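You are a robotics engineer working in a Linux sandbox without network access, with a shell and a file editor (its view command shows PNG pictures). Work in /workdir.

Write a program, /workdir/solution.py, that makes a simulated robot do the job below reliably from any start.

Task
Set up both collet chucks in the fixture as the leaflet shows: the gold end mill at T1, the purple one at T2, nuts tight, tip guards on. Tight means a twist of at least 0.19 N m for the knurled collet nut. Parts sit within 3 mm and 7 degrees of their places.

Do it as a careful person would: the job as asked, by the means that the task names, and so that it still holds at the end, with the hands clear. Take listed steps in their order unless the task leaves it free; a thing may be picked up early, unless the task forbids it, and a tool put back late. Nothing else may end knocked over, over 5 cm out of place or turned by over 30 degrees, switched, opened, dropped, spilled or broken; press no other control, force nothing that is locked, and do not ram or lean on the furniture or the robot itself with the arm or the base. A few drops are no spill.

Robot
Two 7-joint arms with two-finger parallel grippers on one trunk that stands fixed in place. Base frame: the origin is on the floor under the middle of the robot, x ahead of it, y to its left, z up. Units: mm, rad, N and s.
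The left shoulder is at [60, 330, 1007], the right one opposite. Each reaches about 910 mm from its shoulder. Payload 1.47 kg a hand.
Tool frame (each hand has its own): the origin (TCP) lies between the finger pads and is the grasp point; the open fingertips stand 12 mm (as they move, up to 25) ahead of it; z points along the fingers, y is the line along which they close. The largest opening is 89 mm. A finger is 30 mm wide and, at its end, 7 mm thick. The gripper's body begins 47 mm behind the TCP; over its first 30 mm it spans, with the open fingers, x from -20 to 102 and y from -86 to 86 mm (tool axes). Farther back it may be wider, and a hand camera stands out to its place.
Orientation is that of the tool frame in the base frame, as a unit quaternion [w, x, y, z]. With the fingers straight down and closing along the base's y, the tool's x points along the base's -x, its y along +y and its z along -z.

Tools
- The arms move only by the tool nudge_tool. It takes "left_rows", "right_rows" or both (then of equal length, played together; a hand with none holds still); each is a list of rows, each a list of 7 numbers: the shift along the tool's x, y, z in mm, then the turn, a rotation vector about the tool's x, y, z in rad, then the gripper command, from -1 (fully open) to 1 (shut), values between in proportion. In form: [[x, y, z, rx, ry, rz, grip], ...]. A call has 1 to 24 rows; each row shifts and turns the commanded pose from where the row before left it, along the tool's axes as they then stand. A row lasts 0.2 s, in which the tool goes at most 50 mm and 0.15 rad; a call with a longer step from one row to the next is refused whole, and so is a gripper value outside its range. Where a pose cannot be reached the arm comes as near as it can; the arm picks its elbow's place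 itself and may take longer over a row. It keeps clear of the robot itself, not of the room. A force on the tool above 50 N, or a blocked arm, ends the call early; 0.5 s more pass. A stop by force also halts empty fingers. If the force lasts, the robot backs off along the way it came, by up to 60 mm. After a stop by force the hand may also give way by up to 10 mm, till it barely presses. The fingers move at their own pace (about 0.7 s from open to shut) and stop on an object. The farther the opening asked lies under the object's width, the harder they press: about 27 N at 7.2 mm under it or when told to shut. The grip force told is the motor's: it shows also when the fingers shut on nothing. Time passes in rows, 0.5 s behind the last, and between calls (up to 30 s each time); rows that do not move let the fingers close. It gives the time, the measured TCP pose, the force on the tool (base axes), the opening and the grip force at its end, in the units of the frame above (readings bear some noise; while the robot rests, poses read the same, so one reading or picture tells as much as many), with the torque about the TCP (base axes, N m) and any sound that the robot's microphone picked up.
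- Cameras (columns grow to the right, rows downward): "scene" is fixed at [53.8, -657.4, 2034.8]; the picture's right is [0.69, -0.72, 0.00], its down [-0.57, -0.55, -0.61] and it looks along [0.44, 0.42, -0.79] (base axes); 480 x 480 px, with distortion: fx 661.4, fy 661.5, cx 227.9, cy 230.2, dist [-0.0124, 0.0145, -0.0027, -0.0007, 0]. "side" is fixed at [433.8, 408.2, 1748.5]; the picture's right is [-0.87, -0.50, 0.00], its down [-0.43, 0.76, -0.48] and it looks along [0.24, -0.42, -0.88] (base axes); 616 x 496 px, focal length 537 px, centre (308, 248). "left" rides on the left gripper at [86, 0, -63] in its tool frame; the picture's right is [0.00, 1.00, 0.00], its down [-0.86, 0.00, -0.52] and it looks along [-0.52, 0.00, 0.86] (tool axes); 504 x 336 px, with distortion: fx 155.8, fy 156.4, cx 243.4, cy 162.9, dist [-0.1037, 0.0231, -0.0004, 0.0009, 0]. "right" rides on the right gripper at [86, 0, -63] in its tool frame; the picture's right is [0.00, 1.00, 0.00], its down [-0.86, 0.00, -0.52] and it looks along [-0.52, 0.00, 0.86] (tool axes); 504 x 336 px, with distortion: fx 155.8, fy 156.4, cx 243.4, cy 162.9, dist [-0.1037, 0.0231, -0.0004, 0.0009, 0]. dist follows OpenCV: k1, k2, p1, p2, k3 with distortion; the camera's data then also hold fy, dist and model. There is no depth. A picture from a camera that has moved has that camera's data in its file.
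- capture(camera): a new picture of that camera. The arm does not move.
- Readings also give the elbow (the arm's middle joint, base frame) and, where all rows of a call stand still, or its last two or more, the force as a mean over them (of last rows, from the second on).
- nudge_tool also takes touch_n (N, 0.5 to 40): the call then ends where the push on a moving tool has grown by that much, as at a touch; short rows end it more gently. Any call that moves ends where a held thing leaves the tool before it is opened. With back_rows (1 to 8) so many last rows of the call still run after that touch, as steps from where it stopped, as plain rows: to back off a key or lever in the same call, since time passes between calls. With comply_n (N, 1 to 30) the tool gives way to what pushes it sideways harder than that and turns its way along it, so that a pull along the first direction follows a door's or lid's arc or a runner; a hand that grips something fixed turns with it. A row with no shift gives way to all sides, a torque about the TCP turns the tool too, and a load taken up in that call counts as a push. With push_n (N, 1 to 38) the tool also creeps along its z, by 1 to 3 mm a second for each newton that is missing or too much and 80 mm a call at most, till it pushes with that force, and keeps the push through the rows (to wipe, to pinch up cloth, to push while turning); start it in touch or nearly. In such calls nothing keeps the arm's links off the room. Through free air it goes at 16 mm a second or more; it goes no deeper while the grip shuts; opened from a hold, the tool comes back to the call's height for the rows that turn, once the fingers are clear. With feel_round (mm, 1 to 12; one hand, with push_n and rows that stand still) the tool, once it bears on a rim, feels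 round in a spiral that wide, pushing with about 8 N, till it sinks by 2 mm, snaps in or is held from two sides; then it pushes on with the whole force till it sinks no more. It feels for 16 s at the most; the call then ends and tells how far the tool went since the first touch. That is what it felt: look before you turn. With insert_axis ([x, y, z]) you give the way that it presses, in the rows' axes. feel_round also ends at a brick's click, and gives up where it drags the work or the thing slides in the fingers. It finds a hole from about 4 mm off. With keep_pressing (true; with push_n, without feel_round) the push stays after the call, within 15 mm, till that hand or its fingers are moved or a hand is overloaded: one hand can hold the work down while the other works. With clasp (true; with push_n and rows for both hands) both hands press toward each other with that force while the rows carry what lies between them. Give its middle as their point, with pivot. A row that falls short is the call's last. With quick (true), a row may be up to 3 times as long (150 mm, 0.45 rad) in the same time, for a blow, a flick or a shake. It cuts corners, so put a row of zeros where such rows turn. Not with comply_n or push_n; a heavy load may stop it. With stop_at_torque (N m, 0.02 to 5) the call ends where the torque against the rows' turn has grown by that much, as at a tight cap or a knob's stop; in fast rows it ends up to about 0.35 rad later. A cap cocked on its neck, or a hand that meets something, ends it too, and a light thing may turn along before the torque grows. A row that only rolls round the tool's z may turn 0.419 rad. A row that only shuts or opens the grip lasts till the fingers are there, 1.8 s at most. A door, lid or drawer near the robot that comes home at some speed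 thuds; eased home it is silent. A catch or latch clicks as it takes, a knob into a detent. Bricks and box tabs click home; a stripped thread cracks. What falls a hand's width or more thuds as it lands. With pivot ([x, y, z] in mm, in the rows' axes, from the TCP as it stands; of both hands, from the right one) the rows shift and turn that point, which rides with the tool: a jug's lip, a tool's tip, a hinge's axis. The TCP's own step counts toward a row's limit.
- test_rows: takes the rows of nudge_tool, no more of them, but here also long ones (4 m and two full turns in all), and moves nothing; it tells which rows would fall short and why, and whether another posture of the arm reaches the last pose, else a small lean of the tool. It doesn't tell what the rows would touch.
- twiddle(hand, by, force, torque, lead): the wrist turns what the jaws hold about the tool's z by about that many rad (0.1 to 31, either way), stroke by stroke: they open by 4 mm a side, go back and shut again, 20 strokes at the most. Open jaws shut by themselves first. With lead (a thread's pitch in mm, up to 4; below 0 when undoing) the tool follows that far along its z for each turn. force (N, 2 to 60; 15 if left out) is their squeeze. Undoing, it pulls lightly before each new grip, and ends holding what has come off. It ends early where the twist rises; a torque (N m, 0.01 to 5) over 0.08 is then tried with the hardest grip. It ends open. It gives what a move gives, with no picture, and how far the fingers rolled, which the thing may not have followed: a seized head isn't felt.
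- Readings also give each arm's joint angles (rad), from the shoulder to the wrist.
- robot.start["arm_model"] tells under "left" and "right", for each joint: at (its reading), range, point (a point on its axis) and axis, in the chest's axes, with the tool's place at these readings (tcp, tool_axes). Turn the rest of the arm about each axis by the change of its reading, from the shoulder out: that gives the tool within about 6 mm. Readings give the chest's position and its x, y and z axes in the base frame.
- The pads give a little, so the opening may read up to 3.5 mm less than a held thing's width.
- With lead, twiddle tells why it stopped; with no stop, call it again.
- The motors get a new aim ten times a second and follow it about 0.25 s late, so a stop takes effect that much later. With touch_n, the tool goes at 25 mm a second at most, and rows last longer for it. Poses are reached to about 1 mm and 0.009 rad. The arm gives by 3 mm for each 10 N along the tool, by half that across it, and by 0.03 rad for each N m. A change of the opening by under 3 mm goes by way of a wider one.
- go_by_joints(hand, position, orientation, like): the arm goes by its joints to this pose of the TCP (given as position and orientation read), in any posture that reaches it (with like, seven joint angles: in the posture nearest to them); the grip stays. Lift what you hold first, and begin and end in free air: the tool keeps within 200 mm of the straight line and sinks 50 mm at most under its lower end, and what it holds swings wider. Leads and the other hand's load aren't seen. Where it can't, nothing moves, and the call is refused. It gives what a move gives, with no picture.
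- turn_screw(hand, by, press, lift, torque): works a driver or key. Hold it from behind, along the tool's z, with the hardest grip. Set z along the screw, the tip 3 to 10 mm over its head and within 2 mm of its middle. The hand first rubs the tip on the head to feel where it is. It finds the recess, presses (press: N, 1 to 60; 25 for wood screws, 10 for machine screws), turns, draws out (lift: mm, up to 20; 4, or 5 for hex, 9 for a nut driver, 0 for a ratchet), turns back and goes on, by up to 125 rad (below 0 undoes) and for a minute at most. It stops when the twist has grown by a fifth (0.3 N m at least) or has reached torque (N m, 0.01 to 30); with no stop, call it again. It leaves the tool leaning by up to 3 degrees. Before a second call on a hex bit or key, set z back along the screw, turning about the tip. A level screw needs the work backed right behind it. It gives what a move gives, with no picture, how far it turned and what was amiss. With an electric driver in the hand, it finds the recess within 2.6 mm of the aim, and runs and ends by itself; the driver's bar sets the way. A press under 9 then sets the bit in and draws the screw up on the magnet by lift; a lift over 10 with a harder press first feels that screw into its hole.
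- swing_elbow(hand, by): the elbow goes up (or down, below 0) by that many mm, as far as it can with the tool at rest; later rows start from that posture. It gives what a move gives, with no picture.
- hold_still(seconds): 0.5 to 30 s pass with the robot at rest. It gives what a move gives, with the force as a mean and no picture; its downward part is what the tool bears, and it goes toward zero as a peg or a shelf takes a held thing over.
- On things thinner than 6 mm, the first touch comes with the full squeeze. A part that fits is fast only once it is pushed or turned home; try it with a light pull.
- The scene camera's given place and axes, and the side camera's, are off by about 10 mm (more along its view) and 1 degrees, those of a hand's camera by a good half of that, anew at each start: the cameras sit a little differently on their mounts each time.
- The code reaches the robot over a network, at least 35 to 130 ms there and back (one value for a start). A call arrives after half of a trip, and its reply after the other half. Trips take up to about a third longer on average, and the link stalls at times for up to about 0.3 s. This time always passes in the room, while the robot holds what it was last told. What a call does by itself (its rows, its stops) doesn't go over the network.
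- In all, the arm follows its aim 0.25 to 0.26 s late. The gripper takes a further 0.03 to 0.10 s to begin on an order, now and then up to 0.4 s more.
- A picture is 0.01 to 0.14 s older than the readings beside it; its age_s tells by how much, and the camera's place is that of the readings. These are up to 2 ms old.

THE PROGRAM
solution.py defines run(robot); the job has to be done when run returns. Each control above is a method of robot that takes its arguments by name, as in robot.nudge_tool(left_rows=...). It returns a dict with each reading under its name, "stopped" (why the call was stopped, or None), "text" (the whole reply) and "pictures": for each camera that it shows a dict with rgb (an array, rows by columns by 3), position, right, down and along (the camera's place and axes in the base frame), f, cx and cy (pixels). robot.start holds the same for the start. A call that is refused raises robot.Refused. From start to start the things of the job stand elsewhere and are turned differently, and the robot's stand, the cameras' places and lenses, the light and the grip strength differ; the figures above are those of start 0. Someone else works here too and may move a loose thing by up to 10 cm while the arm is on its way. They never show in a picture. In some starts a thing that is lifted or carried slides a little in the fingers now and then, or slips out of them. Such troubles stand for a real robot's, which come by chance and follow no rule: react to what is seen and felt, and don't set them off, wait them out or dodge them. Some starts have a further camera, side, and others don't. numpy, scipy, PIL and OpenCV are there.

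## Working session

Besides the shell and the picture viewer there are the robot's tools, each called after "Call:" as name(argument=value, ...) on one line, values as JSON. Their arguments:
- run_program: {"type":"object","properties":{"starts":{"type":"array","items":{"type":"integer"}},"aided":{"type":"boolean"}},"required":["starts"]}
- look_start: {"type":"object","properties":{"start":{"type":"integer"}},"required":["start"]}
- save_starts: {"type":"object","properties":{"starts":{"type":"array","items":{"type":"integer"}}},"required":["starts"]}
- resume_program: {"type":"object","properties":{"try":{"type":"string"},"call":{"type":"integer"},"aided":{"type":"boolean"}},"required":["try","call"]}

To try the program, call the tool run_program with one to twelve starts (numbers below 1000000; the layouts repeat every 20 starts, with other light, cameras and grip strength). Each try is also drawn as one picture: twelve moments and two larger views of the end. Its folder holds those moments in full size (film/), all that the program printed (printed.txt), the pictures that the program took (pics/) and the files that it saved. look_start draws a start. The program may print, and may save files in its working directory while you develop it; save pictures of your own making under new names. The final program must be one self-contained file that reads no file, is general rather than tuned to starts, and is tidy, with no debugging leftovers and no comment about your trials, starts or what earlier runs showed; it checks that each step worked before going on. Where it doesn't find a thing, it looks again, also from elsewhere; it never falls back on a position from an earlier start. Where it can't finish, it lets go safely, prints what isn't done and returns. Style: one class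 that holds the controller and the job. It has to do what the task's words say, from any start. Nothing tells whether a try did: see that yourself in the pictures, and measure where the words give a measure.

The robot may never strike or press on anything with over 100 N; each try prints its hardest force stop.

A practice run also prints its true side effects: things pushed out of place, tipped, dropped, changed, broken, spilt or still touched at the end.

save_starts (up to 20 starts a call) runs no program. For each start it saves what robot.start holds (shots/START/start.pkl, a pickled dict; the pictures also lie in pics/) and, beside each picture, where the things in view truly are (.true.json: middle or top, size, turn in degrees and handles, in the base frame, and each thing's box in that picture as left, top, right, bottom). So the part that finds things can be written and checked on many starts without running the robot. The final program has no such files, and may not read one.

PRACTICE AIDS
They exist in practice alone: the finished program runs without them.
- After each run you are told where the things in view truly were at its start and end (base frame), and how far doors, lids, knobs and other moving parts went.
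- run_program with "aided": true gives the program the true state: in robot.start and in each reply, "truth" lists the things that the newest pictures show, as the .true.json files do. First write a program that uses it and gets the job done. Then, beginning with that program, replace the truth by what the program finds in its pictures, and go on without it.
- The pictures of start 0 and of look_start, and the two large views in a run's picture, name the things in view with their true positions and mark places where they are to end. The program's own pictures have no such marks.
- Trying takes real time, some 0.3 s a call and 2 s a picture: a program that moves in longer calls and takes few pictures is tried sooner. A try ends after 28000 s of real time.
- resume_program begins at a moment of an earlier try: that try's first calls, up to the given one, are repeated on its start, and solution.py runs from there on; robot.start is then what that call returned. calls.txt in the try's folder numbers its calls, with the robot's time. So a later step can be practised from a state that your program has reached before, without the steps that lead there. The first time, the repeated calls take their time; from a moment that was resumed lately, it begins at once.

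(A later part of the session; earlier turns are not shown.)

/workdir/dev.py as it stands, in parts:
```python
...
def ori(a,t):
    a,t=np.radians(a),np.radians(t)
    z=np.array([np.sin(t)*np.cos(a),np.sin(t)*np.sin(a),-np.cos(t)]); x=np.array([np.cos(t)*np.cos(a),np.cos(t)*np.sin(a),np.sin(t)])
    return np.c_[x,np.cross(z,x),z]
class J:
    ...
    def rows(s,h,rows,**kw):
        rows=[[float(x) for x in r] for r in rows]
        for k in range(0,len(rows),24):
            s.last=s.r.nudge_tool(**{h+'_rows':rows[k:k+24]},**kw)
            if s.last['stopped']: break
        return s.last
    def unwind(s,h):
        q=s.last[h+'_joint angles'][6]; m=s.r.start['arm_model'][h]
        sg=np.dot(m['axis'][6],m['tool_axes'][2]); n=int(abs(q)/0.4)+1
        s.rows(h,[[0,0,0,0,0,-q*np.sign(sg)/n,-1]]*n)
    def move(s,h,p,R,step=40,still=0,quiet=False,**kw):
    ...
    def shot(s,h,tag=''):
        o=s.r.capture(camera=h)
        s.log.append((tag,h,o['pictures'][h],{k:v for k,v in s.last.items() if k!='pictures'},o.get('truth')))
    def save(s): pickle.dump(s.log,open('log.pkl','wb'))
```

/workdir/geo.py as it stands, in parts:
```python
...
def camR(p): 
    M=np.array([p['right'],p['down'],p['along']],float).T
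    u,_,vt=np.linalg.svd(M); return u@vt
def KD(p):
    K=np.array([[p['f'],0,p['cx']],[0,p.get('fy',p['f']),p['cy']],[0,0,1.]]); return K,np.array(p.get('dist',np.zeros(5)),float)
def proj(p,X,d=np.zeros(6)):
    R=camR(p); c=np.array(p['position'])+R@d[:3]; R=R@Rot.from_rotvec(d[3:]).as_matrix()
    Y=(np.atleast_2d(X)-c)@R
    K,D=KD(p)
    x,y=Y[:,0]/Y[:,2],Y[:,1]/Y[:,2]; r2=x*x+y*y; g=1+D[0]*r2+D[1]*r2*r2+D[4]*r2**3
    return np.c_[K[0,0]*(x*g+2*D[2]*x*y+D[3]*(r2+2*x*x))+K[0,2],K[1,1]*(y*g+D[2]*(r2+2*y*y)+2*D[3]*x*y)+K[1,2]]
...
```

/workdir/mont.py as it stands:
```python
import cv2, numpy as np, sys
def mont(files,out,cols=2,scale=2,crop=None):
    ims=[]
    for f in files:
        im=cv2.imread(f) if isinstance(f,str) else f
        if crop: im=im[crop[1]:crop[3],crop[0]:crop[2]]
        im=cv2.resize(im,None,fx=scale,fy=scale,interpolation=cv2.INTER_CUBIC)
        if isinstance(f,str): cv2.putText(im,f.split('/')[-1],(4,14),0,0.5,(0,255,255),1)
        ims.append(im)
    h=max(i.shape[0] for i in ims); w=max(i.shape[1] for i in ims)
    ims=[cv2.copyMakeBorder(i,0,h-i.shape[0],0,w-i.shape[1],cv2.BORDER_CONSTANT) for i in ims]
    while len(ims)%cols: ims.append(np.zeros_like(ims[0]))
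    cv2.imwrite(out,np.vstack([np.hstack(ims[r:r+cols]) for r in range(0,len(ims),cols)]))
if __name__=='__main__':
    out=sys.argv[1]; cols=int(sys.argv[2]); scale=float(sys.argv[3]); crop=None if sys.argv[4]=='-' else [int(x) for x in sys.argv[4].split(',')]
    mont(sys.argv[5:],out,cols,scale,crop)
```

View /workdir/v/a.png

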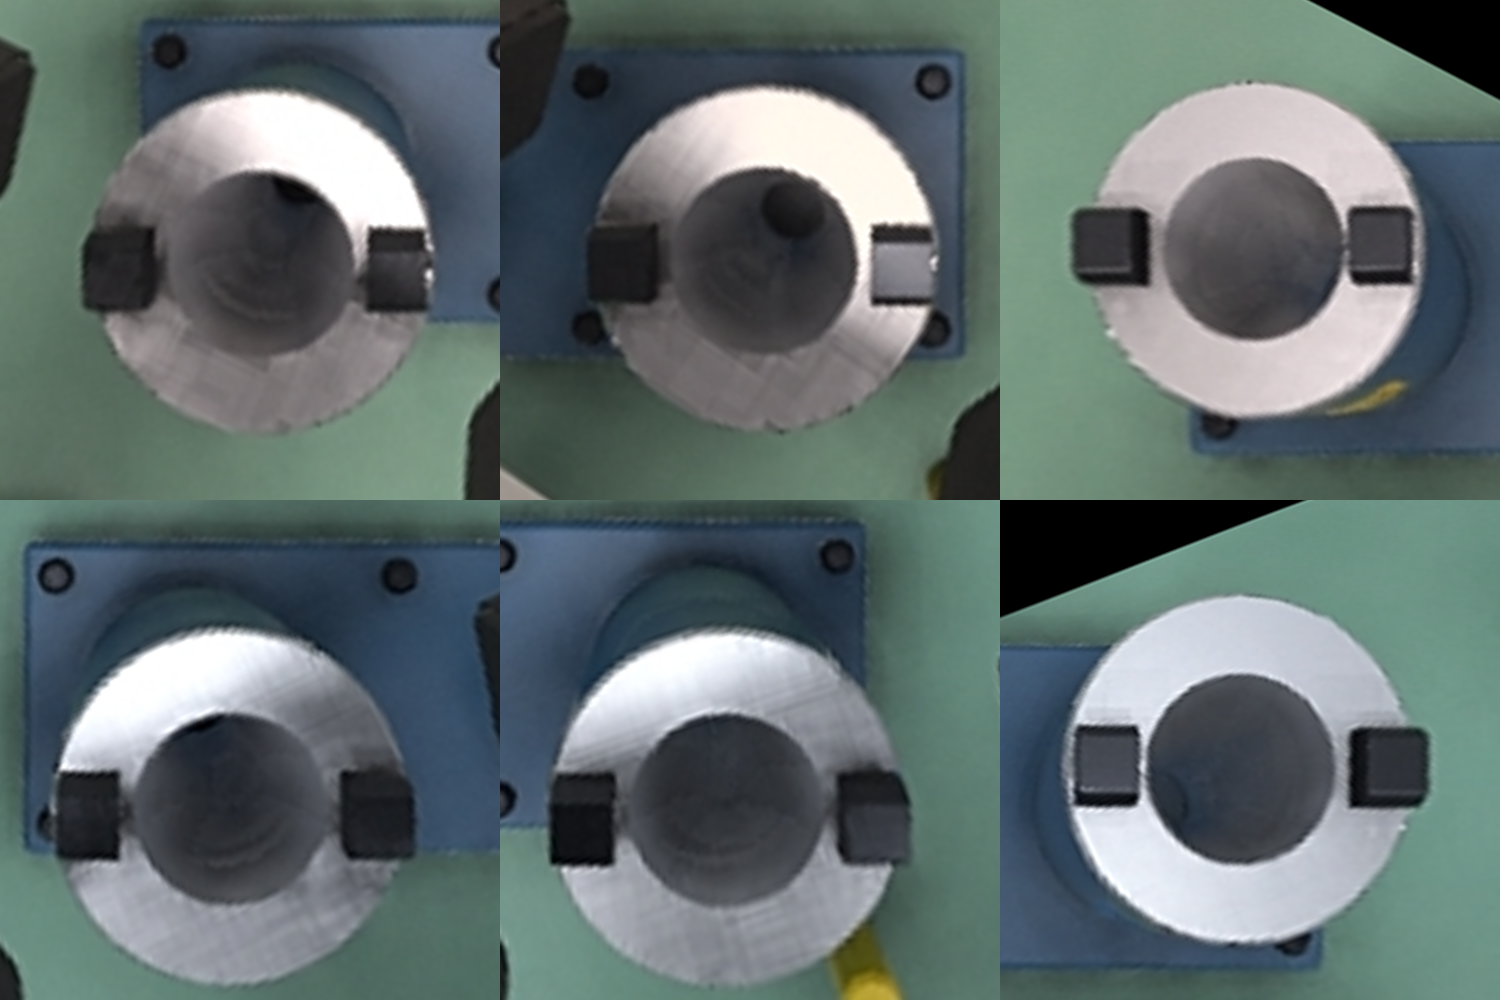

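```bash
cd /workdir; cat > fitlib.py <<'EOF'
import numpy as np, cv2, pickle
from scipy.spatial.transform import Rotation as Rot
from scipy.optimize import least_squares
from scipy.ndimage import map_coordinates
from geo import camR, KD
np.set_printoptions(precision=2,suppress=True,linewidth=200)
class View:
    def __init__(s,p,hand,st=None):
        s.p=p; s.hand=hand; s.R=camR(p); s.c=np.array(p['position'],float); s.K,s.D=KD(p); s.st=st
        s.rgb=p['rgb']; s.im=cv2.GaussianBlur(p['rgb'].astype(np.float32),(0,0),0.6)
    def pose(s,d): return s.c+s.R@d[:3], s.R@Rot.from_rotvec(d[3:6]).as_matrix()
    def proj(s,X,d):
        c,R=s.pose(d); Y=(X-c)@R; K,D=s.K.copy(),s.D.copy()
        if len(d)>6:
            K[0,0]+=d[6];K[1,1]+=d[6];K[0,2]+=d[7];K[1,2]+=d[8];D[0]+=d[9]
        x,y=Y[:,0]/Y[:,2],Y[:,1]/Y[:,2]; r2=x*x+y*y; g=1+D[0]*r2+D[1]*r2*r2
        return np.c_[K[0,0]*(x*g+2*D[2]*x*y+D[3]*(r2+2*x*x))+K[0,2],K[1,1]*(y*g+D[2]*(r2+2*y*y)+2*D[3]*x*y)+K[1,2]]
    def free(s,uv):
        u,v=uv.T; h,w=s.rgb.shape[:2]
        ok=(u>4)&(u<w-5)&(v>4)&(v<270)
        du=np.abs(u-240)
        return ok&~((v>180)&(du>45)&(du<90+(v-180)*1.2))
    def edges(s,X,O,d,w,pol=0,thr=4):
        uv=s.proj(X,d); 
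        T=O
        t=s.proj(X+0.1*T,d)-uv; t/=np.linalg.norm(t,axis=1)[:,None]+1e-12
        n=np.c_[t[:,1],-t[:,0]]
        k=np.arange(-w-0.5,w+0.51,0.25)
        P=(uv[:,None]+n[:,None]*k[None,:,None]).astype(np.float32)
        prof=np.stack([map_coordinates(s.im[...,c],[P[...,1],P[...,0]],order=3,prefilter=False,mode='nearest') for c in range(3)],-1)
        g=(prof[:,4:]-prof[:,:-4]); kk=k[2:-2]
        m=np.linalg.norm(g,axis=2)/np.sqrt(3)
        if pol: m=m*(np.sign(g.sum(2))==pol)
        i=np.argmax(m*np.exp(-0.5*(kk/(w*1.2))**2),1); 
        r=np.arange(len(X))
        for _ in range(4):
            i=np.clip(i,1,len(kk)-2); i=i+np.argmax(np.stack([m[r,i-1],m[r,i],m[r,i+1]],1),1)-1
        ok=(i>0)&(i<len(kk)-1); i=np.clip(i,1,len(kk)-2)
        a,b,c=m[r,i-1],m[r,i],m[r,i+1]
        off=kk[i]+0.25*np.clip(0.5*(a-c)/np.minimum(a-2*b+c,-1e-6),-1,1)
        ok&=(b>thr)&s.free(uv)
        return uv+n*off[:,None],n,ok,b
def circle(c,r,n=48,a=None):
    if a is None: a=np.arange(n)*2*np.pi/n
    return np.c_[c[0]+r*np.cos(a),c[1]+r*np.sin(a),np.full(len(a),c[2])],np.c_[-np.sin(a),np.cos(a),0*a]
def line(p,q,n):
    p,q=np.array(p,float),np.array(q,float); t=(np.arange(n)+0.5)/n
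    return p+(q-p)*t[:,None],np.tile((q-p)/np.linalg.norm(q-p),(n,1))
def fit(views,model,x0,mount,ws,prior=None,verbose=True):
    """model(x,view)->list of (X,T,pol); mount(x,view)->d"""
    x=np.array(x0,float)
    for w in ws:
        obs=[]
        for v in views:
            parts=model(x,v); o=[v.edges(X,T,mount(x,v),w,pol) for X,T,pol in parts]
            obs.append([np.concatenate([a[k] for a in o]) for k in range(4)]+[np.concatenate([np.full(len(p[0]),i) for i,p in enumerate(parts)])])
        def res(x,split=False):
            out=[]
            for v,(e,n,ok,b,_) in zip(views,obs):
                X=np.concatenate([p[0] for p in model(x,v)])
                out.append(((v.proj(X[ok],mount(x,v))-e[ok])*n[ok]).sum(1))
            if split: return out
            if prior: out.append(prior(x))
            return np.concatenate(out)
        r=least_squares(res,x,loss='cauchy',f_scale=max(0.25,w/6),x_scale='jac',max_nfev=15); x=r.x
        if verbose: print('w',w,'n',len(r.fun),'mad',np.median(np.abs(r.fun)).round(3))
    return x,res(x,True),obs,r
def draw(v,parts,d,box,sc=5,obs=None):
    im=cv2.resize(v.rgb[box[1]:box[3],box[0]:box[2],::-1],None,fx=sc,fy=sc,interpolation=cv2.INTER_CUBIC)
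    for X,*_ in parts:
        for u in v.proj(X,d):
            cv2.circle(im,tuple(int(round(t*16)) for t in ((u-box[:2]+0.5)*sc-0.5)),16,(0,0,255),-1,cv2.LINE_AA,4)
    return im
EOF
cat > t3.py <<'EOF'
from fitlib import *; from mont import mont
L=pickle.load(open('runs/004_start0/log.pkl','rb'))
V=[View(l[2],l[1],l[3]) for l in L]; V=V[:8]+V[9:17]
A=np.radians(np.r_[np.arange(-60,61,4),np.arange(120,241,4)])
names='x y z yaw half Ro Ri zb bx by rb'.split()
def model(x,v,bolts=True):
    cx,cy,z,yaw,half,Ro,Ri,zb,bx,by,rb=x[:11]
    out=[]
    for s in (1,-1):
        out.append((*circle([0,s*half,z],Ro,a=A),0)); out.append((*circle([0,s*half,z],Ri,a=A),0))
    if bolts:
      for sx in (1,-1):
        for sy in (1,0,-1): out.append((*circle([sx*bx,sy*by,zb],rb,12),0))
    R=Rot.from_rotvec([0,0,yaw]).as_matrix()
    return [(X@R.T+[cx,cy,0],T@R.T,p) for X,T,p in out]
mount=lambda x,v: x[11:17] if v.hand=='left' else x[17:23]
x0=np.r_[725,-55,815,0,60,33,18,752,37,100,5,np.zeros(12)]
pr=lambda x: np.r_[x[11:14]/50,x[14:17]/0.1,x[17:20]/50,x[20:23]/0.1,(x[:11]-x0[:11])/100]
x,res,obs,r=fit(V,lambda x,v:model(x,v,False),x0,mount,[10,8,6,4,3,2,1.5],pr)
print(dict(zip(names,x[:11].round(3)))); print(x[11:14],x[14:17]*1000,x[17:20],x[20:23]*1000)
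print([np.median(np.abs(a)).round(2) for a in res])
mont([draw(V[k],model(x,V[k]),mount(x,V[k]),np.array([130,60,400,250]),3) for k in (0,3,6,8)],'v/a.png',2,1)
pickle.dump(x,open('v/x.pkl','wb'))
EOF
time python3 t3.py
```

```text
w 10 n 2976 mad 0.65
w 8 n 3059 mad 0.239
w 6 n 3070 mad 0.226
w 4 n 3068 mad 0.225
w 3 n 3066 mad 0.221
w 2 n 3064 mad 0.217
w 1.5 n 3048 mad 0.213
{'x': np.float64(723.081), 'y': np.float64(-54.559), 'z': np.float64(823.976), 'yaw': np.float64(-0.0), 'half': np.float64(60.0), 'Ro': np.float64(32.253), 'Ri': np.float64(17.632), 'zb': np.float64(752.0), 'bx': np.float64(37.0), 'by': np.float64(100.0), 'rb': np.float64(5.0)}
[-0.76  4.24 -1.3 ] [-9.83 -7.31 -1.8 ] [ 4.85 -1.22  1.73] [-6.24  8.79 -0.4 ]
[np.float64(0.3), np.float64(0.15), np.float64(0.37), np.float64(0.26), np.float64(0.24), np.float64(0.18), np.float64(0.26), np.float64(0.24), np.float64(0.11), np.float64(0.15), np.float64(0.21), np.float64(0.3), np.float64(0.23), np.float64(0.15), np.float64(0.26), np.float64(0.13)]
real	0m5.406s
user	0m9.099s
sys	0m0.127s
```

View /workdir/v/a.png

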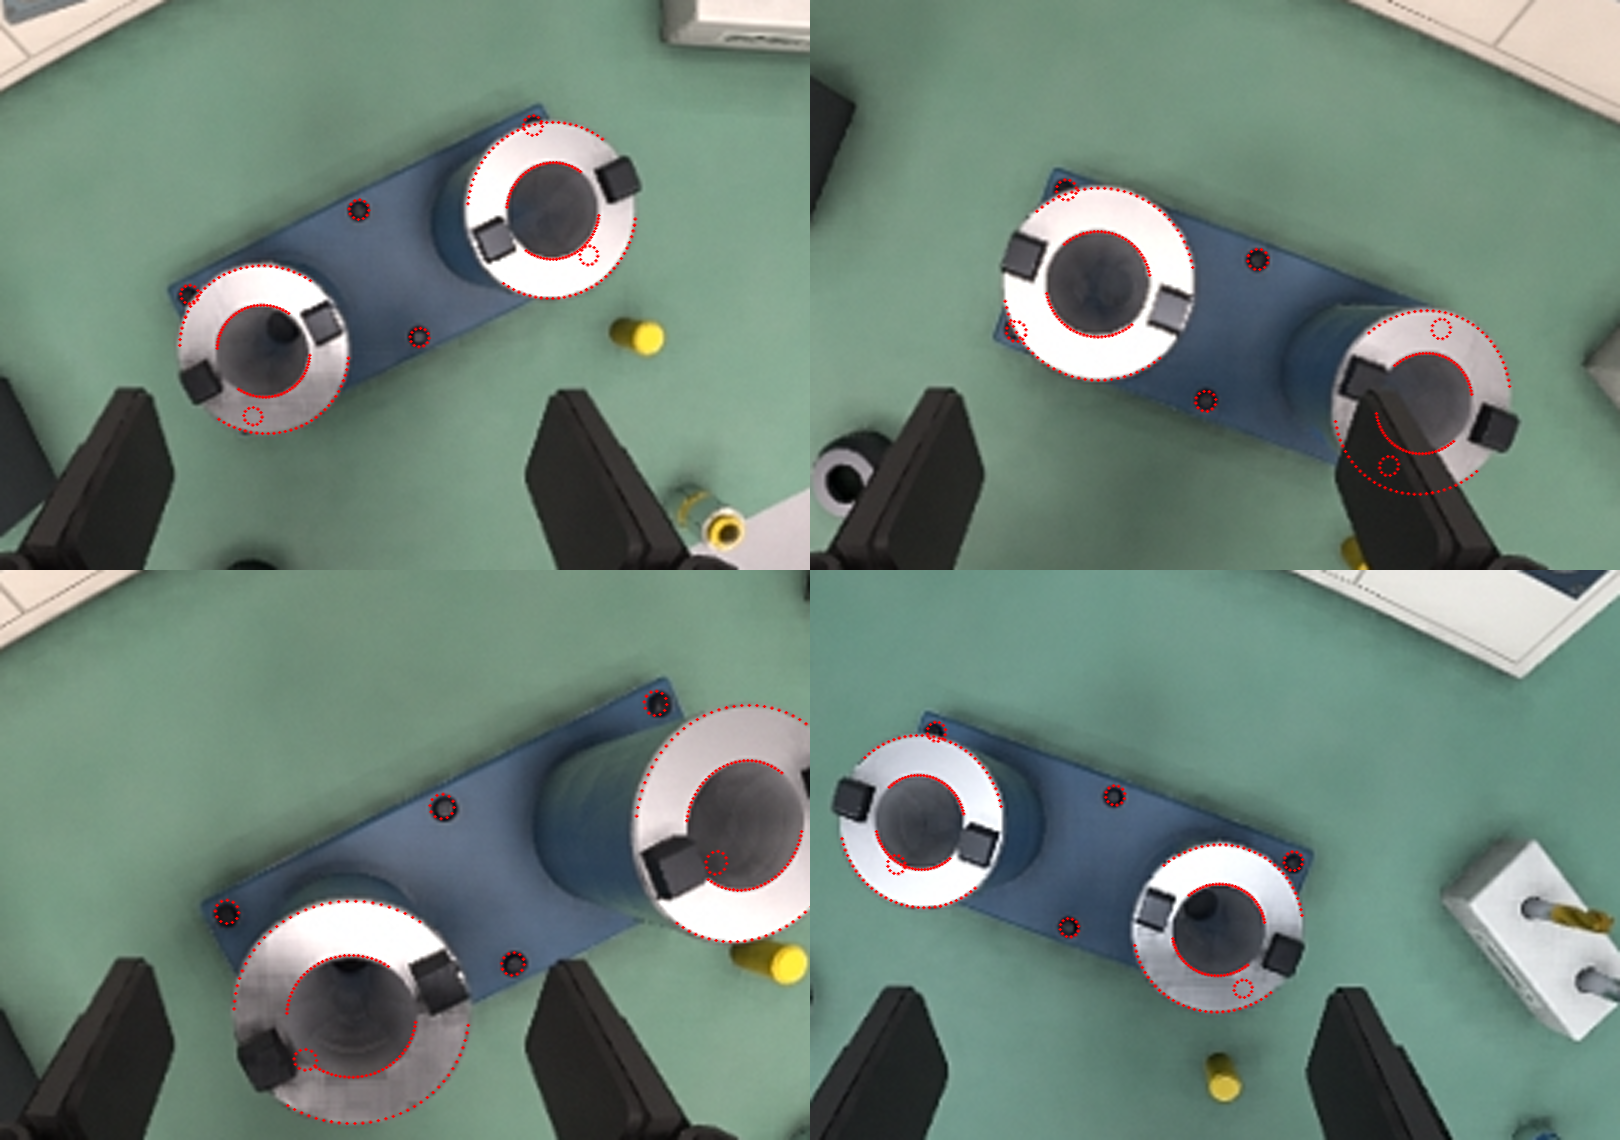

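```bash
cd /workdir; export OMP_NUM_THREADS=1 OPENBLAS_NUM_THREADS=1; cat > t4.py <<'EOF'
from fitlib import *
exec(open('t3.py').read().split("x,res,obs,r=fit")[0])
xs=pickle.load(open('v/x.pkl','rb'))
def show(x): print('  fix',x[:3],(x[3]*1000).round(1),x[4:11],'L',x[11:14],x[14:17]*1000,'R',x[17:20],x[20:23]*1000)
for name,vs in (('left',V[:8]),('right',V[8:]),('left5',V[:5]),('right5',V[8:13])):
    x,res,obs,r=fit(vs,lambda x,v:model(x,v,False),xs,mount,[2,1.5],pr,False); print(name,np.median(np.abs(r.fun)).round(3)); show(x)
    x,res,obs,r=fit(vs,model,xs,mount,[2,1.5],pr,False); print(name,'bolts',np.median(np.abs(r.fun)).round(3)); show(x)
m2=lambda x,v: np.r_[mount(x,v),x[23:27]]
x,res,obs,r=fit(V,model,np.r_[xs,0,0,0,0],m2,[2,1.5],pr,False); print('intr',np.median(np.abs(r.fun)).round(3),x[23:27].round(3)); show(x)
for i,v in enumerate(V): v.i=i
m3=lambda x,v: mount(x,v)+x[23+6*v.i:29+6*v.i]
pr3=lambda x: np.r_[pr(x),(x[23:].reshape(-1,6)/[.3,.3,.3,.002,.002,.002]).ravel()*0.2]
x,res,obs,r=fit(V,model,np.r_[xs,np.zeros(96)],m3,[1.5],pr3,False); print('perview',np.median(np.abs(np.concatenate(res))).round(3)); show(x)
print(x[23:].reshape(-1,6)*[1,1,1,1000,1000,1000])
EOF
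time python3 t4.py
```

```text
left 0.159
  fix [723.   -53.84 823.61] -0.4 [ 59.97  32.23  17.58 752.    37.   100.     5.  ] L [-0.87  4.86 -0.86] [-7.96 -9.15 -2.17] R [0. 0. 0.] [0. 0. 0.]
left bolts 0.152
  fix [722.97 -53.84 823.64] -0.4 [ 59.96  32.22  17.57 754.4   35.91  99.73   5.36] L [-1.    4.97 -0.86] [-7.48 -8.24 -1.77] R [0. 0. 0.] [0. 0. 0.]
right 0.126
  fix [723.01 -55.07 824.32] 0.7 [ 59.96  32.2   17.64 752.    37.   100.     5.  ] L [-0.  0. -0.] [-0.  0.  0.] R [ 5.15 -1.06  1.63] [-6.94  8.98 -1.28]
right bolts 0.13
  fix [722.97 -55.03 824.3 ] 0.6 [ 59.96  32.2   17.64 754.98  35.94  99.91   5.35] L [-0. -0.  0.] [-0. -0. -0.] R [ 5.03 -0.94  1.63] [-6.27  9.65 -1.15]
left5 0.125
  fix [723.21 -54.3  821.71] -2.1 [ 60.55  32.55  17.74 752.    37.   100.     5.  ] L [-0.95  4.84 -0.55] [-6.37 -7.42  0.53] R [0. 0. 0.] [0. 0. 0.]
left5 bolts 0.121
  fix [723.14 -54.26 821.86] -2.2 [ 60.5   32.52  17.73 751.95  36.26 100.82   5.46] L [-0.99  4.86 -0.58] [-6.68 -7.14  0.75] R [0. 0. 0.] [0. 0. 0.]
right5 0.113
  fix [722.92 -54.97 824.39] 2.4 [ 59.92  32.18  17.62 752.    37.   100.     5.  ] L [-0. -0.  0.] [ 0. -0. -0.] R [ 5.22 -0.81  1.66] [-5.59  8.48 -3.35]
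right5 bolts 0.122
  fix [722.89 -54.94 824.27] 2.2 [ 59.94  32.2   17.64 755.44  35.89  99.54   5.36] L [-0.  0. -0.] [-0. -0.  0.] R [ 4.97 -0.75  1.7 ] [-5.35  9.95 -2.82]
intr 0.184 [-1.1  -0.94 -1.21 -0.  ]
  fix [723.1  -54.45 823.65] -0.6 [ 60.08  32.3   17.65 754.67  35.99  99.97   5.39] L [-1.51  4.01  0.04] [-3.89 -8.83 -1.65] R [ 4.16 -1.56  3.11] [-0.48  6.99  0.34]
perview 0.111
  fix [723.11 -54.71 824.45] -0.2 [ 59.68  32.07  17.53 755.95  35.72  99.06   5.27] L [-0.74  4.75 -0.94] [-6.21 -6.84 -1.99] R [ 4.62 -1.    2.21] [-4.77 11.29 -0.14]
[[-0.1   0.23  0.23 -0.34  3.01  0.36]
 [-0.12  0.01 -0.14  0.17 -0.13 -0.02]
 [-0.08 -0.4  -0.15  0.77 -2.54  0.09]
 [ 0.02  0.36  0.1  -1.23  2.33  0.2 ]
 [ 0.23  0.07 -0.2   0.97 -0.92  1.58]
 [ 0.25 -0.33 -0.    0.44 -1.05  0.17]
 [-0.12  0.09  0.02  0.37  1.95 -1.14]
 [ 0.03 -0.17  0.14 -2.86 -0.73 -1.24]
 [-0.09  0.17 -0.35  0.22 -0.33 -0.69]
 [-0.02 -0.01 -0.11 -0.41  1.25 -0.44]
 [ 0.19 -0.35  0.05 -0.85  0.75 -0.28]
 [ 0.06  0.69 -0.01  1.5  -2.58 -0.93]
 [-0.38 -0.18 -0.11  1.13 -0.19  2.12]
 [-0.09  0.07  0.3   0.49  0.75 -1.27]
 [ 0.14 -0.18  0.45 -5.08  0.59  1.56]
 [ 0.05  0.14 -0.02 -0.66 -4.42  0.92]]
real	0m20.528s
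user	0m20.109s
sys	0m0.155s
```

```bash
cd /workdir
cat >> dev.py <<'EOF'
    def gap(s,h,mm):
        s.grip[h]=float(np.clip(1-mm/44.5,-1,1)); s.rows(h,[[0]*6+[s.grip[h]]])
        print(h,'gap',mm,'->',s.last[h+'_finger_gap'],s.last[h+'_grasp_force'],'F',s.last[h+'_wrist_force'],s.last[h+'_moment'],s.pose(h)[0],s.last['t'])
    def g(s,h,G,a,t,ahead=10,**kw):
        R=ori(a,t); s.move(h,np.array(G,float)-ahead*R[:,2],R,**kw)
    def shift(s,h,d,step=40,still=0,**kw):
        p,R=s.pose(h); d=np.array(d,float); n=int(max(1,np.ceil(np.linalg.norm(d)/step)))
        s.rows(h,[[*(R.T@d/n),0,0,0,s.grip[h]]]*n+[[0]*6+[s.grip[h]]]*still,**kw); s.say(h,'shift %s'%d)
    def say(s,h,tag):
        p,R=s.pose(h); extra=[l for l in s.last['text'].split('\n') if not l.startswith(('t:','left_','right_','chest','left joints','right joints'))]
        print(h,tag,'G',p+10*R[:,2],'F',s.last.get(h+'_mean force',s.last[h+'_wrist_force']),'M',s.last[h+'_moment'],'gap',s.last[h+'_finger_gap'],s.last['stopped'],extra,s.last['t'])
    def truth(s,name,cam='scene'):
        o=s.r.capture(camera=cam)
        T=[t for t in o['truth'] if name in t['name']]
        print('   TRUTH',[(t['name'][:6],t['centre'],t.get('yaw'),t.get('tilt'),t.get('foot_top_z')) for t in T]); return T
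T1=np.array([723,5.8]); T2=np.array([723,-114.4])
EOF
cat > solution.py <<'EOF'
import sys; sys.path.insert(0,'/workdir')
from dev import *
def run(robot):
    j=J(robot)
    for h in ('left','right'): j.unwind(h)
    h='left'
    j.move('right',[650,-230,900],ori(50,60))
    for c,yaw,ap,at,T,t in (([738,304],-31,25,-34,T2,35),([732,214],11,51,-50,T1,30)):
        j.g(h,[*c,930],ap,t); j.shot(h,'chuck hover')
        j.g(h,[*c,890],ap,t); j.shot(h,'chuck hover')
        j.gap(h,55)
        j.g(h,[*c,856],ap,t); j.shot(h,'chuck pre')
        j.gap(h,0); j.shot(h,'chuck grasp')
        j.shift(h,[0,0,20],step=10,still=2); j.shift(h,[0,0,80],still=3); j.shot(h,'chuck held')
        j.truth('collet chuck',h)
        j.g(h,[*T,955],at,t); j.shot(h,'chuck over'); j.shot('right','observer')
        j.truth('collet chuck',h)
        j.g(h,[*T,885],at,t,step=20);j.say(h,'in'); j.shot(h,'chuck in'); j.shot('right','observer')
        j.shift(h,[0,0,-26],step=2,touch_n=8)
        j.shift(h,[0,0,0],still=3)
        j.truth('collet chuck',h); j.shot('right','observer')
        j.gap(h,60); j.shift(h,[0,0,60]); j.shot(h,'chuck placed')
        j.truth('collet chuck',h)
    j.move(h,[550,300,980],ori(0,20)); j.shot('right','observer')
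    j.save()
EOF
```

```text
(no output)
```

Call:
run_program(starts=[0], aided=true)

```text
start 0: the program ran to its end; ended at 51 s after 61 calls; force stops 0; side effects: cc chuck on the floor; picture: runs/005_start0/film.png
truly, at the start (base frame, mm): collet chuck middle [738.0, 304.0, 807.0], turned -31.0 degrees; yellow ringed collet middle [518.0, -161.0, 758.0], turned 101.0 degrees; gold coated end mill middle [781.0, -280.0, 779.0], turned 64.0 degrees; yellow tip guard middle [635.0, -163.0, 752.0], turned 75.0 degrees; collet chuck middle [732.0, 214.0, 807.0], turned 11.0 degrees; blue ringed collet middle [649.0, -376.0, 758.0], turned 120.0 degrees; purple coated end mill middle [756.0, -331.0, 782.0], turned 104.0 degrees; blue tip guard middle [576.0, -360.0, 752.0], turned 78.0 degrees; knurled collet nut middle [583.0, 102.0, 751.0], turned 82.0 degrees; knurled collet nut middle [575.0, 280.0, 751.0], turned 75.0 degrees; chuck stand middle [735.0, 259.0, 777.0], turned -93.0 degrees
truly, at the end (base frame, mm): collet chuck middle [650.0, -104.0, 22.0], turned 53.0 degrees; yellow ringed collet middle [518.0, -161.0, 758.0], turned 101.0 degrees; gold coated end mill middle [781.0, -280.0, 779.0], turned 64.0 degrees; yellow tip guard middle [635.0, -163.0, 752.0], turned 75.0 degrees; collet chuck middle [722.0, 5.0, 817.0], turned -89.0 degrees; blue ringed collet middle [649.0, -376.0, 758.0], turned 120.0 degrees; purple coated end mill middle [756.0, -331.0, 782.0], turned 104.0 degrees; blue tip guard middle [576.0, -360.0, 752.0], turned 78.0 degrees; knurled collet nut middle [583.0, 102.0, 751.0], turned 82.0 degrees; knurled collet nut middle [575.0, 280.0, 751.0], turned 75.0 degrees; end mill stand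 middle [769.0, -305.0, 755.0], turned -116.0 degrees; chuck stand middle [735.0, 259.0, 777.0], turned -93.0 degrees; collet chuck leaflet middle [1003.0, -36.0, 873.0], turned -92.0 degrees
4] F [0.0, 0.2, 0.4] 55.4
left gap 0 -> 33.6 26.3 F [2.5, -1.4, 2.6] [-0.01, -0.06, 0.01] [728.  209.  865.6] 34.4
left shift [ 0.  0. 20.] G [731.62 214.17 875.02] F [0.04, -0.32, -5.36] M [-0.03, -0.01, -0.01] gap 33.6 None ['stops so far: 1'] 35.8
left shift [ 0.  0. 80.] G [731.78 214.2  955.62] F [-0.21, 0.23, -5.35] M [-0.03, -0.03, -0.01] gap 33.6 None ['stops so far: 1'] 37.3
   TRUTH [('collet', [650.0, -104.0, 22.0], 53.0, 73, [-26.0, 70.0]), ('collet', [733.0, 216.0, 906.0], 7.0, 1, [846.0, 965.0]), ('collet', [1003.0, -36.0, 873.0], -92.0, 0, [740.0, 1005.0])]
left to [719.79   9.63 963.66] err [ 1.   0.2 -0.5] [ 2. -2. -1.] None 40.6 [ 0.2   0.63  0.27  1.39  0.12  0.68 -0.56] F [-0.3, 0.6, -6.1] 33.6
   TRUTH [('collet', [650.0, -104.0, 22.0], 53.0, 73, [-26.0, 70.0]), ('collet', [726.0, 5.0, 904.0], -95.0, 1, [845.0, 964.0]), ('collet', [1003.0, -36.0, 873.0], -92.0, 0, [740.0, 1005.0])]
left to [719.79   9.63 893.66] err [-1.1  0.3  0.5] [ 2. -4. -1.] None 42.1 [ 0.2   0.7   0.28  1.48  0.12  0.52 -0.59] F [-0.2, -0.5, -4.0] 33.6
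left in G [721.95   6.08 885.55] F [-0.2, -0.5, -4.0] M [0.04, 0.06, -0.02] gap 33.6 None ['stops so far: 1'] 42.1
left shift [  0.   0. -26.] G [722.16   5.29 872.25] F [-1.1, -0.4, -3.0] M [-0.07, 0.01, 0.11] gap 33.6 stopped in row 11 (left hand): the force on the tool changed by as much as was asked; the commanded pose now lies on the row's line, as far along as the tool got ['stops so far: 1', "stopped in row 11 (left hand): the force on the tool changed by as much as was asked; the commanded pose now lies on the row's line, as far along as the tool got"] 44.9
left shift [0. 0. 0.] G [722.08   5.55 872.27] F [1.15, -1.1, -2.99] M [-0.06, -0.08, 0.1] gap 33.6 None ['stops so far: 1'] 46.3
   TRUTH [('collet', [650.0, -104.0, 22.0], 53.0, 73, [-26.0, 70.0]), ('collet', [723.0, 5.0, 823.0], -94.0, 1, [763.0, 882.0]), ('collet', [1003.0, -36.0, 873.0], -92.0, 0, [740.0, 1005.0])]
left gap 60 -> 59.8 0.1 F [-0.2, -0.9, 1.1] [-0.01, 0.01, 0.01] [718.8   9.4 881.2] 47.3
left shift [ 0.  0. 60.] G [722.85   5.67 933.35] F [-0.7, 1.0, 0.2] M [0.0, 0.0, 0.0] gap 59.8 None ['stops so far: 1'] 48.4
   TRUTH [('collet', [650.0, -104.0, 22.0], 53.0, 73, [-26.0, 70.0]), ('collet', [722.0, 5.0, 817.0], -89.0, 0, [758.0, 876.0]), ('collet', [1003.0, -36.0, 873.0], -92.0, 0, [740.0, 1005.0])]
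left to [550. 300. 980.] err [ 0.1  0.1 -2. ] [-1. -1. -6.] None 51.0 [ 0.04 -0.16  0.02  2.3  -0.03  0.65  0.08] F [0.2, 0.2, 1.6] 59.8
```

```bash
cd /workdir; head -28 runs/005_start0/printed.txt | cut -c1-420; P=runs/005_start0/pics; ls $P/*.png | tr '\n' ' ' | sed 's#runs/005_start0/pics/##g'
```

```text
right to [ 650. -230.  900.] err [ 3.6 -4.6  1.3] [ -1.  -8. -10.] None 7.2 [ 0.37  0.34 -0.44  2.11  1.76  0.86 -2.26] F [0.3, 0.0, 0.3] 88.7
left to [732.8  301.58 938.19] err [-0.7 -0.6 -1. ] [-0.  2. -1.] None 9.6 [ 0.53  0.45 -0.49  1.81 -0.26  0.41  0.78] F [0.2, 0.0, 0.3] 88.7
left to [732.8  301.58 898.19] err [-0.7 -1.2 -0.6] [-1. -3. -2.] None 10.6 [ 0.53  0.52 -0.5   1.84 -0.27  0.32  0.82] F [-0.2, 0.9, -0.2] 88.7
left gap 55 -> 54.9 0.1 F [-0.1, 0.8, 0.4] [0.02, -0.02, -0.02] [732.2 300.5 897.6] 11.8
left to [732.8  301.58 864.19] err [-0.   1.7  0.6] [ 1. -3. -1.] None 12.7 [ 0.52  0.59 -0.5   1.85 -0.26  0.24  0.84] F [-0.6, 0.7, 0.3] 54.9
left gap 0 -> 34.3 26.9 F [0.3, -0.6, -0.5] [0.03, -0.02, 0.02] [733.2 303.  865.1] 13.9
left shift [ 0.  0. 20.] G [739.29 305.66 876.32] F [-0.15, 0.11, -5.6] M [-0.03, 0.0, -0.01] gap 34.3 None [] 15.3
left shift [ 0.  0. 80.] G [739.6  305.44 956.71] F [-0.25, 0.39, -5.14] M [0.01, 0.02, 0.02] gap 34.3 None [] 16.9
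   TRUTH [('collet', [739.0, 305.0, 907.0], -31.0, 1, [847.0, 966.0]), ('collet', [732.0, 214.0, 807.0], 11.0, 0, [748.0, 866.0]), ('collet', [1003.0, -36.0, 873.0], -92.0, 0, [740.0, 1005.0])]
left to [ 718.24 -111.19  963.19] err [-3.   0.6 -0.7] [ 1.  1. -2.] None 19.7 [ 0.53  0.76  0.1   1.21 -0.11  0.56  0.05] F [0.2, -0.1, -5.3] 33.7
   TRUTH [('collet', [725.0, -118.0, 904.0], -83.0, 12, [840.0, 969.0]), ('collet', [733.0, 214.0, 807.0], 8.0, 0, [748.0, 866.0]), ('collet', [1003.0, -36.0, 873.0], -92.0, 0, [740.0, 1005.0])]
left to [ 718.24 -111.19  893.19] err [ 5.1 -4.7 47.5] [-40. -49.  -6.] stopped in row 4 (left hand): the arm was blocked; the commanded pose is now the measured one 21.7 [ 0.52  0.8   0.1   1.25 -0.11  0.42  0.05] F [-0.8, -0.4, -2.5] 34.1
left in G [ 728.43 -119.45  932.88] F [-0.8, -0.4, -2.5] M [0.05, 0.09, 0.0] gap 34.1 stopped in row 4 (left hand): the arm was blocked; the commanded pose is now the measured one ['stops so far: 1', 'stopped in row 4 (left hand): the arm was blocked; the commanded pose is now the measured one'] 21.7
left shift [  0.   0. -26.] G [ 729.37 -119.83  933.05] F [-0.3, 0.2, -1.2] M [-0.06, -0.01, -0.01] gap 33.9 stopped in row 6 (left hand): the force on the tool changed by as much as was asked; the commanded pose now lies on the row's line, as far along as the tool got ['stops so far: 1', "stopped in row 6 (left hand): the force on the tool changed by as much as was asked; the commanded pose now lies on the row's lin
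left shift [0. 0. 0.] G [ 729.47 -119.83  933.05] F [-0.07, -0.75, -2.27] M [-0.03, 0.02, -0.01] gap 33.9 None ['stops so far: 1'] 24.8
   TRUTH [('collet', [733.0, -123.0, 883.0], -81.0, 5, [821.0, 945.0]), ('collet', [733.0, 214.0, 807.0], 8.0, 0, [748.0, 866.0]), ('collet', [1003.0, -36.0, 873.0], -92.0, 0, [740.0, 1005.0])]
left gap 60 -> 59.3 0.0 F [0.0, -0.3, 1.4] [0.04, 0.01, 0.0] [ 724.4 -116.2  941. ] 26.1
left shift [ 0.  0. 60.] G [ 727.8  -120.17  991.88] F [0.2, -0.9, -0.7] M [0.0, -0.01, 0.04] gap 59.4 None ['heard: thud', 'stops so far: 1'] 27.1
   TRUTH [('collet', [652.0, -94.0, 22.0], 64.0, 73, [-28.0, 71.0]), ('collet', [733.0, 214.0, 807.0], 8.0, 0, [748.0, 866.0]), ('collet', [1003.0, -36.0, 873.0], -92.0, 0, [740.0, 1005.0])]
left to [728.85 210.11 938.66] err [ 1.6 -0.   1.1] [-5. -6.  1.] None 30.0 [ 0.69  0.67 -0.53  1.39 -0.19  0.94  1.28] F [-0.8, -0.3, 0.4] 59.4
left to [728.85 210.11 898.66] err [-1.4  0.4 -0.1] [5. 1. 2.] None 30.9 [ 0.69  0.71 -0.53  1.45 -0.2   0.86  1.32] F [-0.7, 0.5, 0.3] 59.4
left gap 55 -> 55.4 0.1 F [-1.1, -0.5, 0.6] [0.01, 0.01, -0.01] [727.4 210.5 898.5] 31.9
left to [728.85 210.11 864.66] err [-0.8 -0.8  2.8] [ 1. -1.  3.] None 32.7 [ 0.69  0.75 -0.52  1.47 -0.2   0.8   1.34] F [0.0, 0.2, 0.4] 55.4
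left gap 0 -> 33.6 26.3 F [2.5, -1.4, 2.6] [-0.01, -0.06, 0.01] [728.  209.  865.6] 34.4
left shift [ 0.  0. 20.] G [731.62 214.17 875.02] F [0.04, -0.32, -5.36] M [-0.03, -0.01, -0.01] gap 33.6 None ['stops so far: 1'] 35.8
left shift [ 0.  0. 80.] G [731.78 214.2  955.62] F [-0.21, 0.23, -5.35] M [-0.03, -0.03, -0.01] gap 33.6 None ['stops so far: 1'] 37.3
   TRUTH [('collet', [650.0, -104.0, 22.0], 53.0, 73, [-26.0, 70.0]), ('collet', [733.0, 216.0, 906.0], 7.0, 1, [846.0, 965.0]), ('collet', [1003.0, -36.0, 873.0], -92.0, 0, [740.0, 1005.0])]
left to [719.79   9.63 963.66] err [ 1.   0.2 -0.5] [ 2. -2. -1.] None 40.6 [ 0.2   0.63  0.27  1.39  0.12  0.68 -0.56] F [-0.3, 0.6, -6.1] 33.6
000_left.png 000_right.png 000_scene.png 000_side.png 006_left.png 008_left.png 012_left.png 014_left.png 017_left.png 018_left.png 021_left.png 022_right.png 023_left.png 025_left.png 026_right.png 030_left.png 031_right.png 034_left.png 035_left.png 038_left.png 040_left.png 043_left.png 045_left.png 049_left.png 050_left.png 052_left.png 053_right.png 054_left.png 057_left.png 058_right.png 061_left.png 062_right.png 066_left.png 067_left.png 069_right.png 
```

```bash
cd /workdir
P=runs/005_start0/pics; python3 mont.py v/a.png 3 2.6 120,60,370,290 $P/006_left.png $P/008_left.png $P/012_left.png $P/017_left.png $P/052_left.png $P/057_left.png; python3 mont.py v/b.png 2 3.5 130,60,380,260 $P/053_right.png $P/069_right.png
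```

```text
(no output)
```

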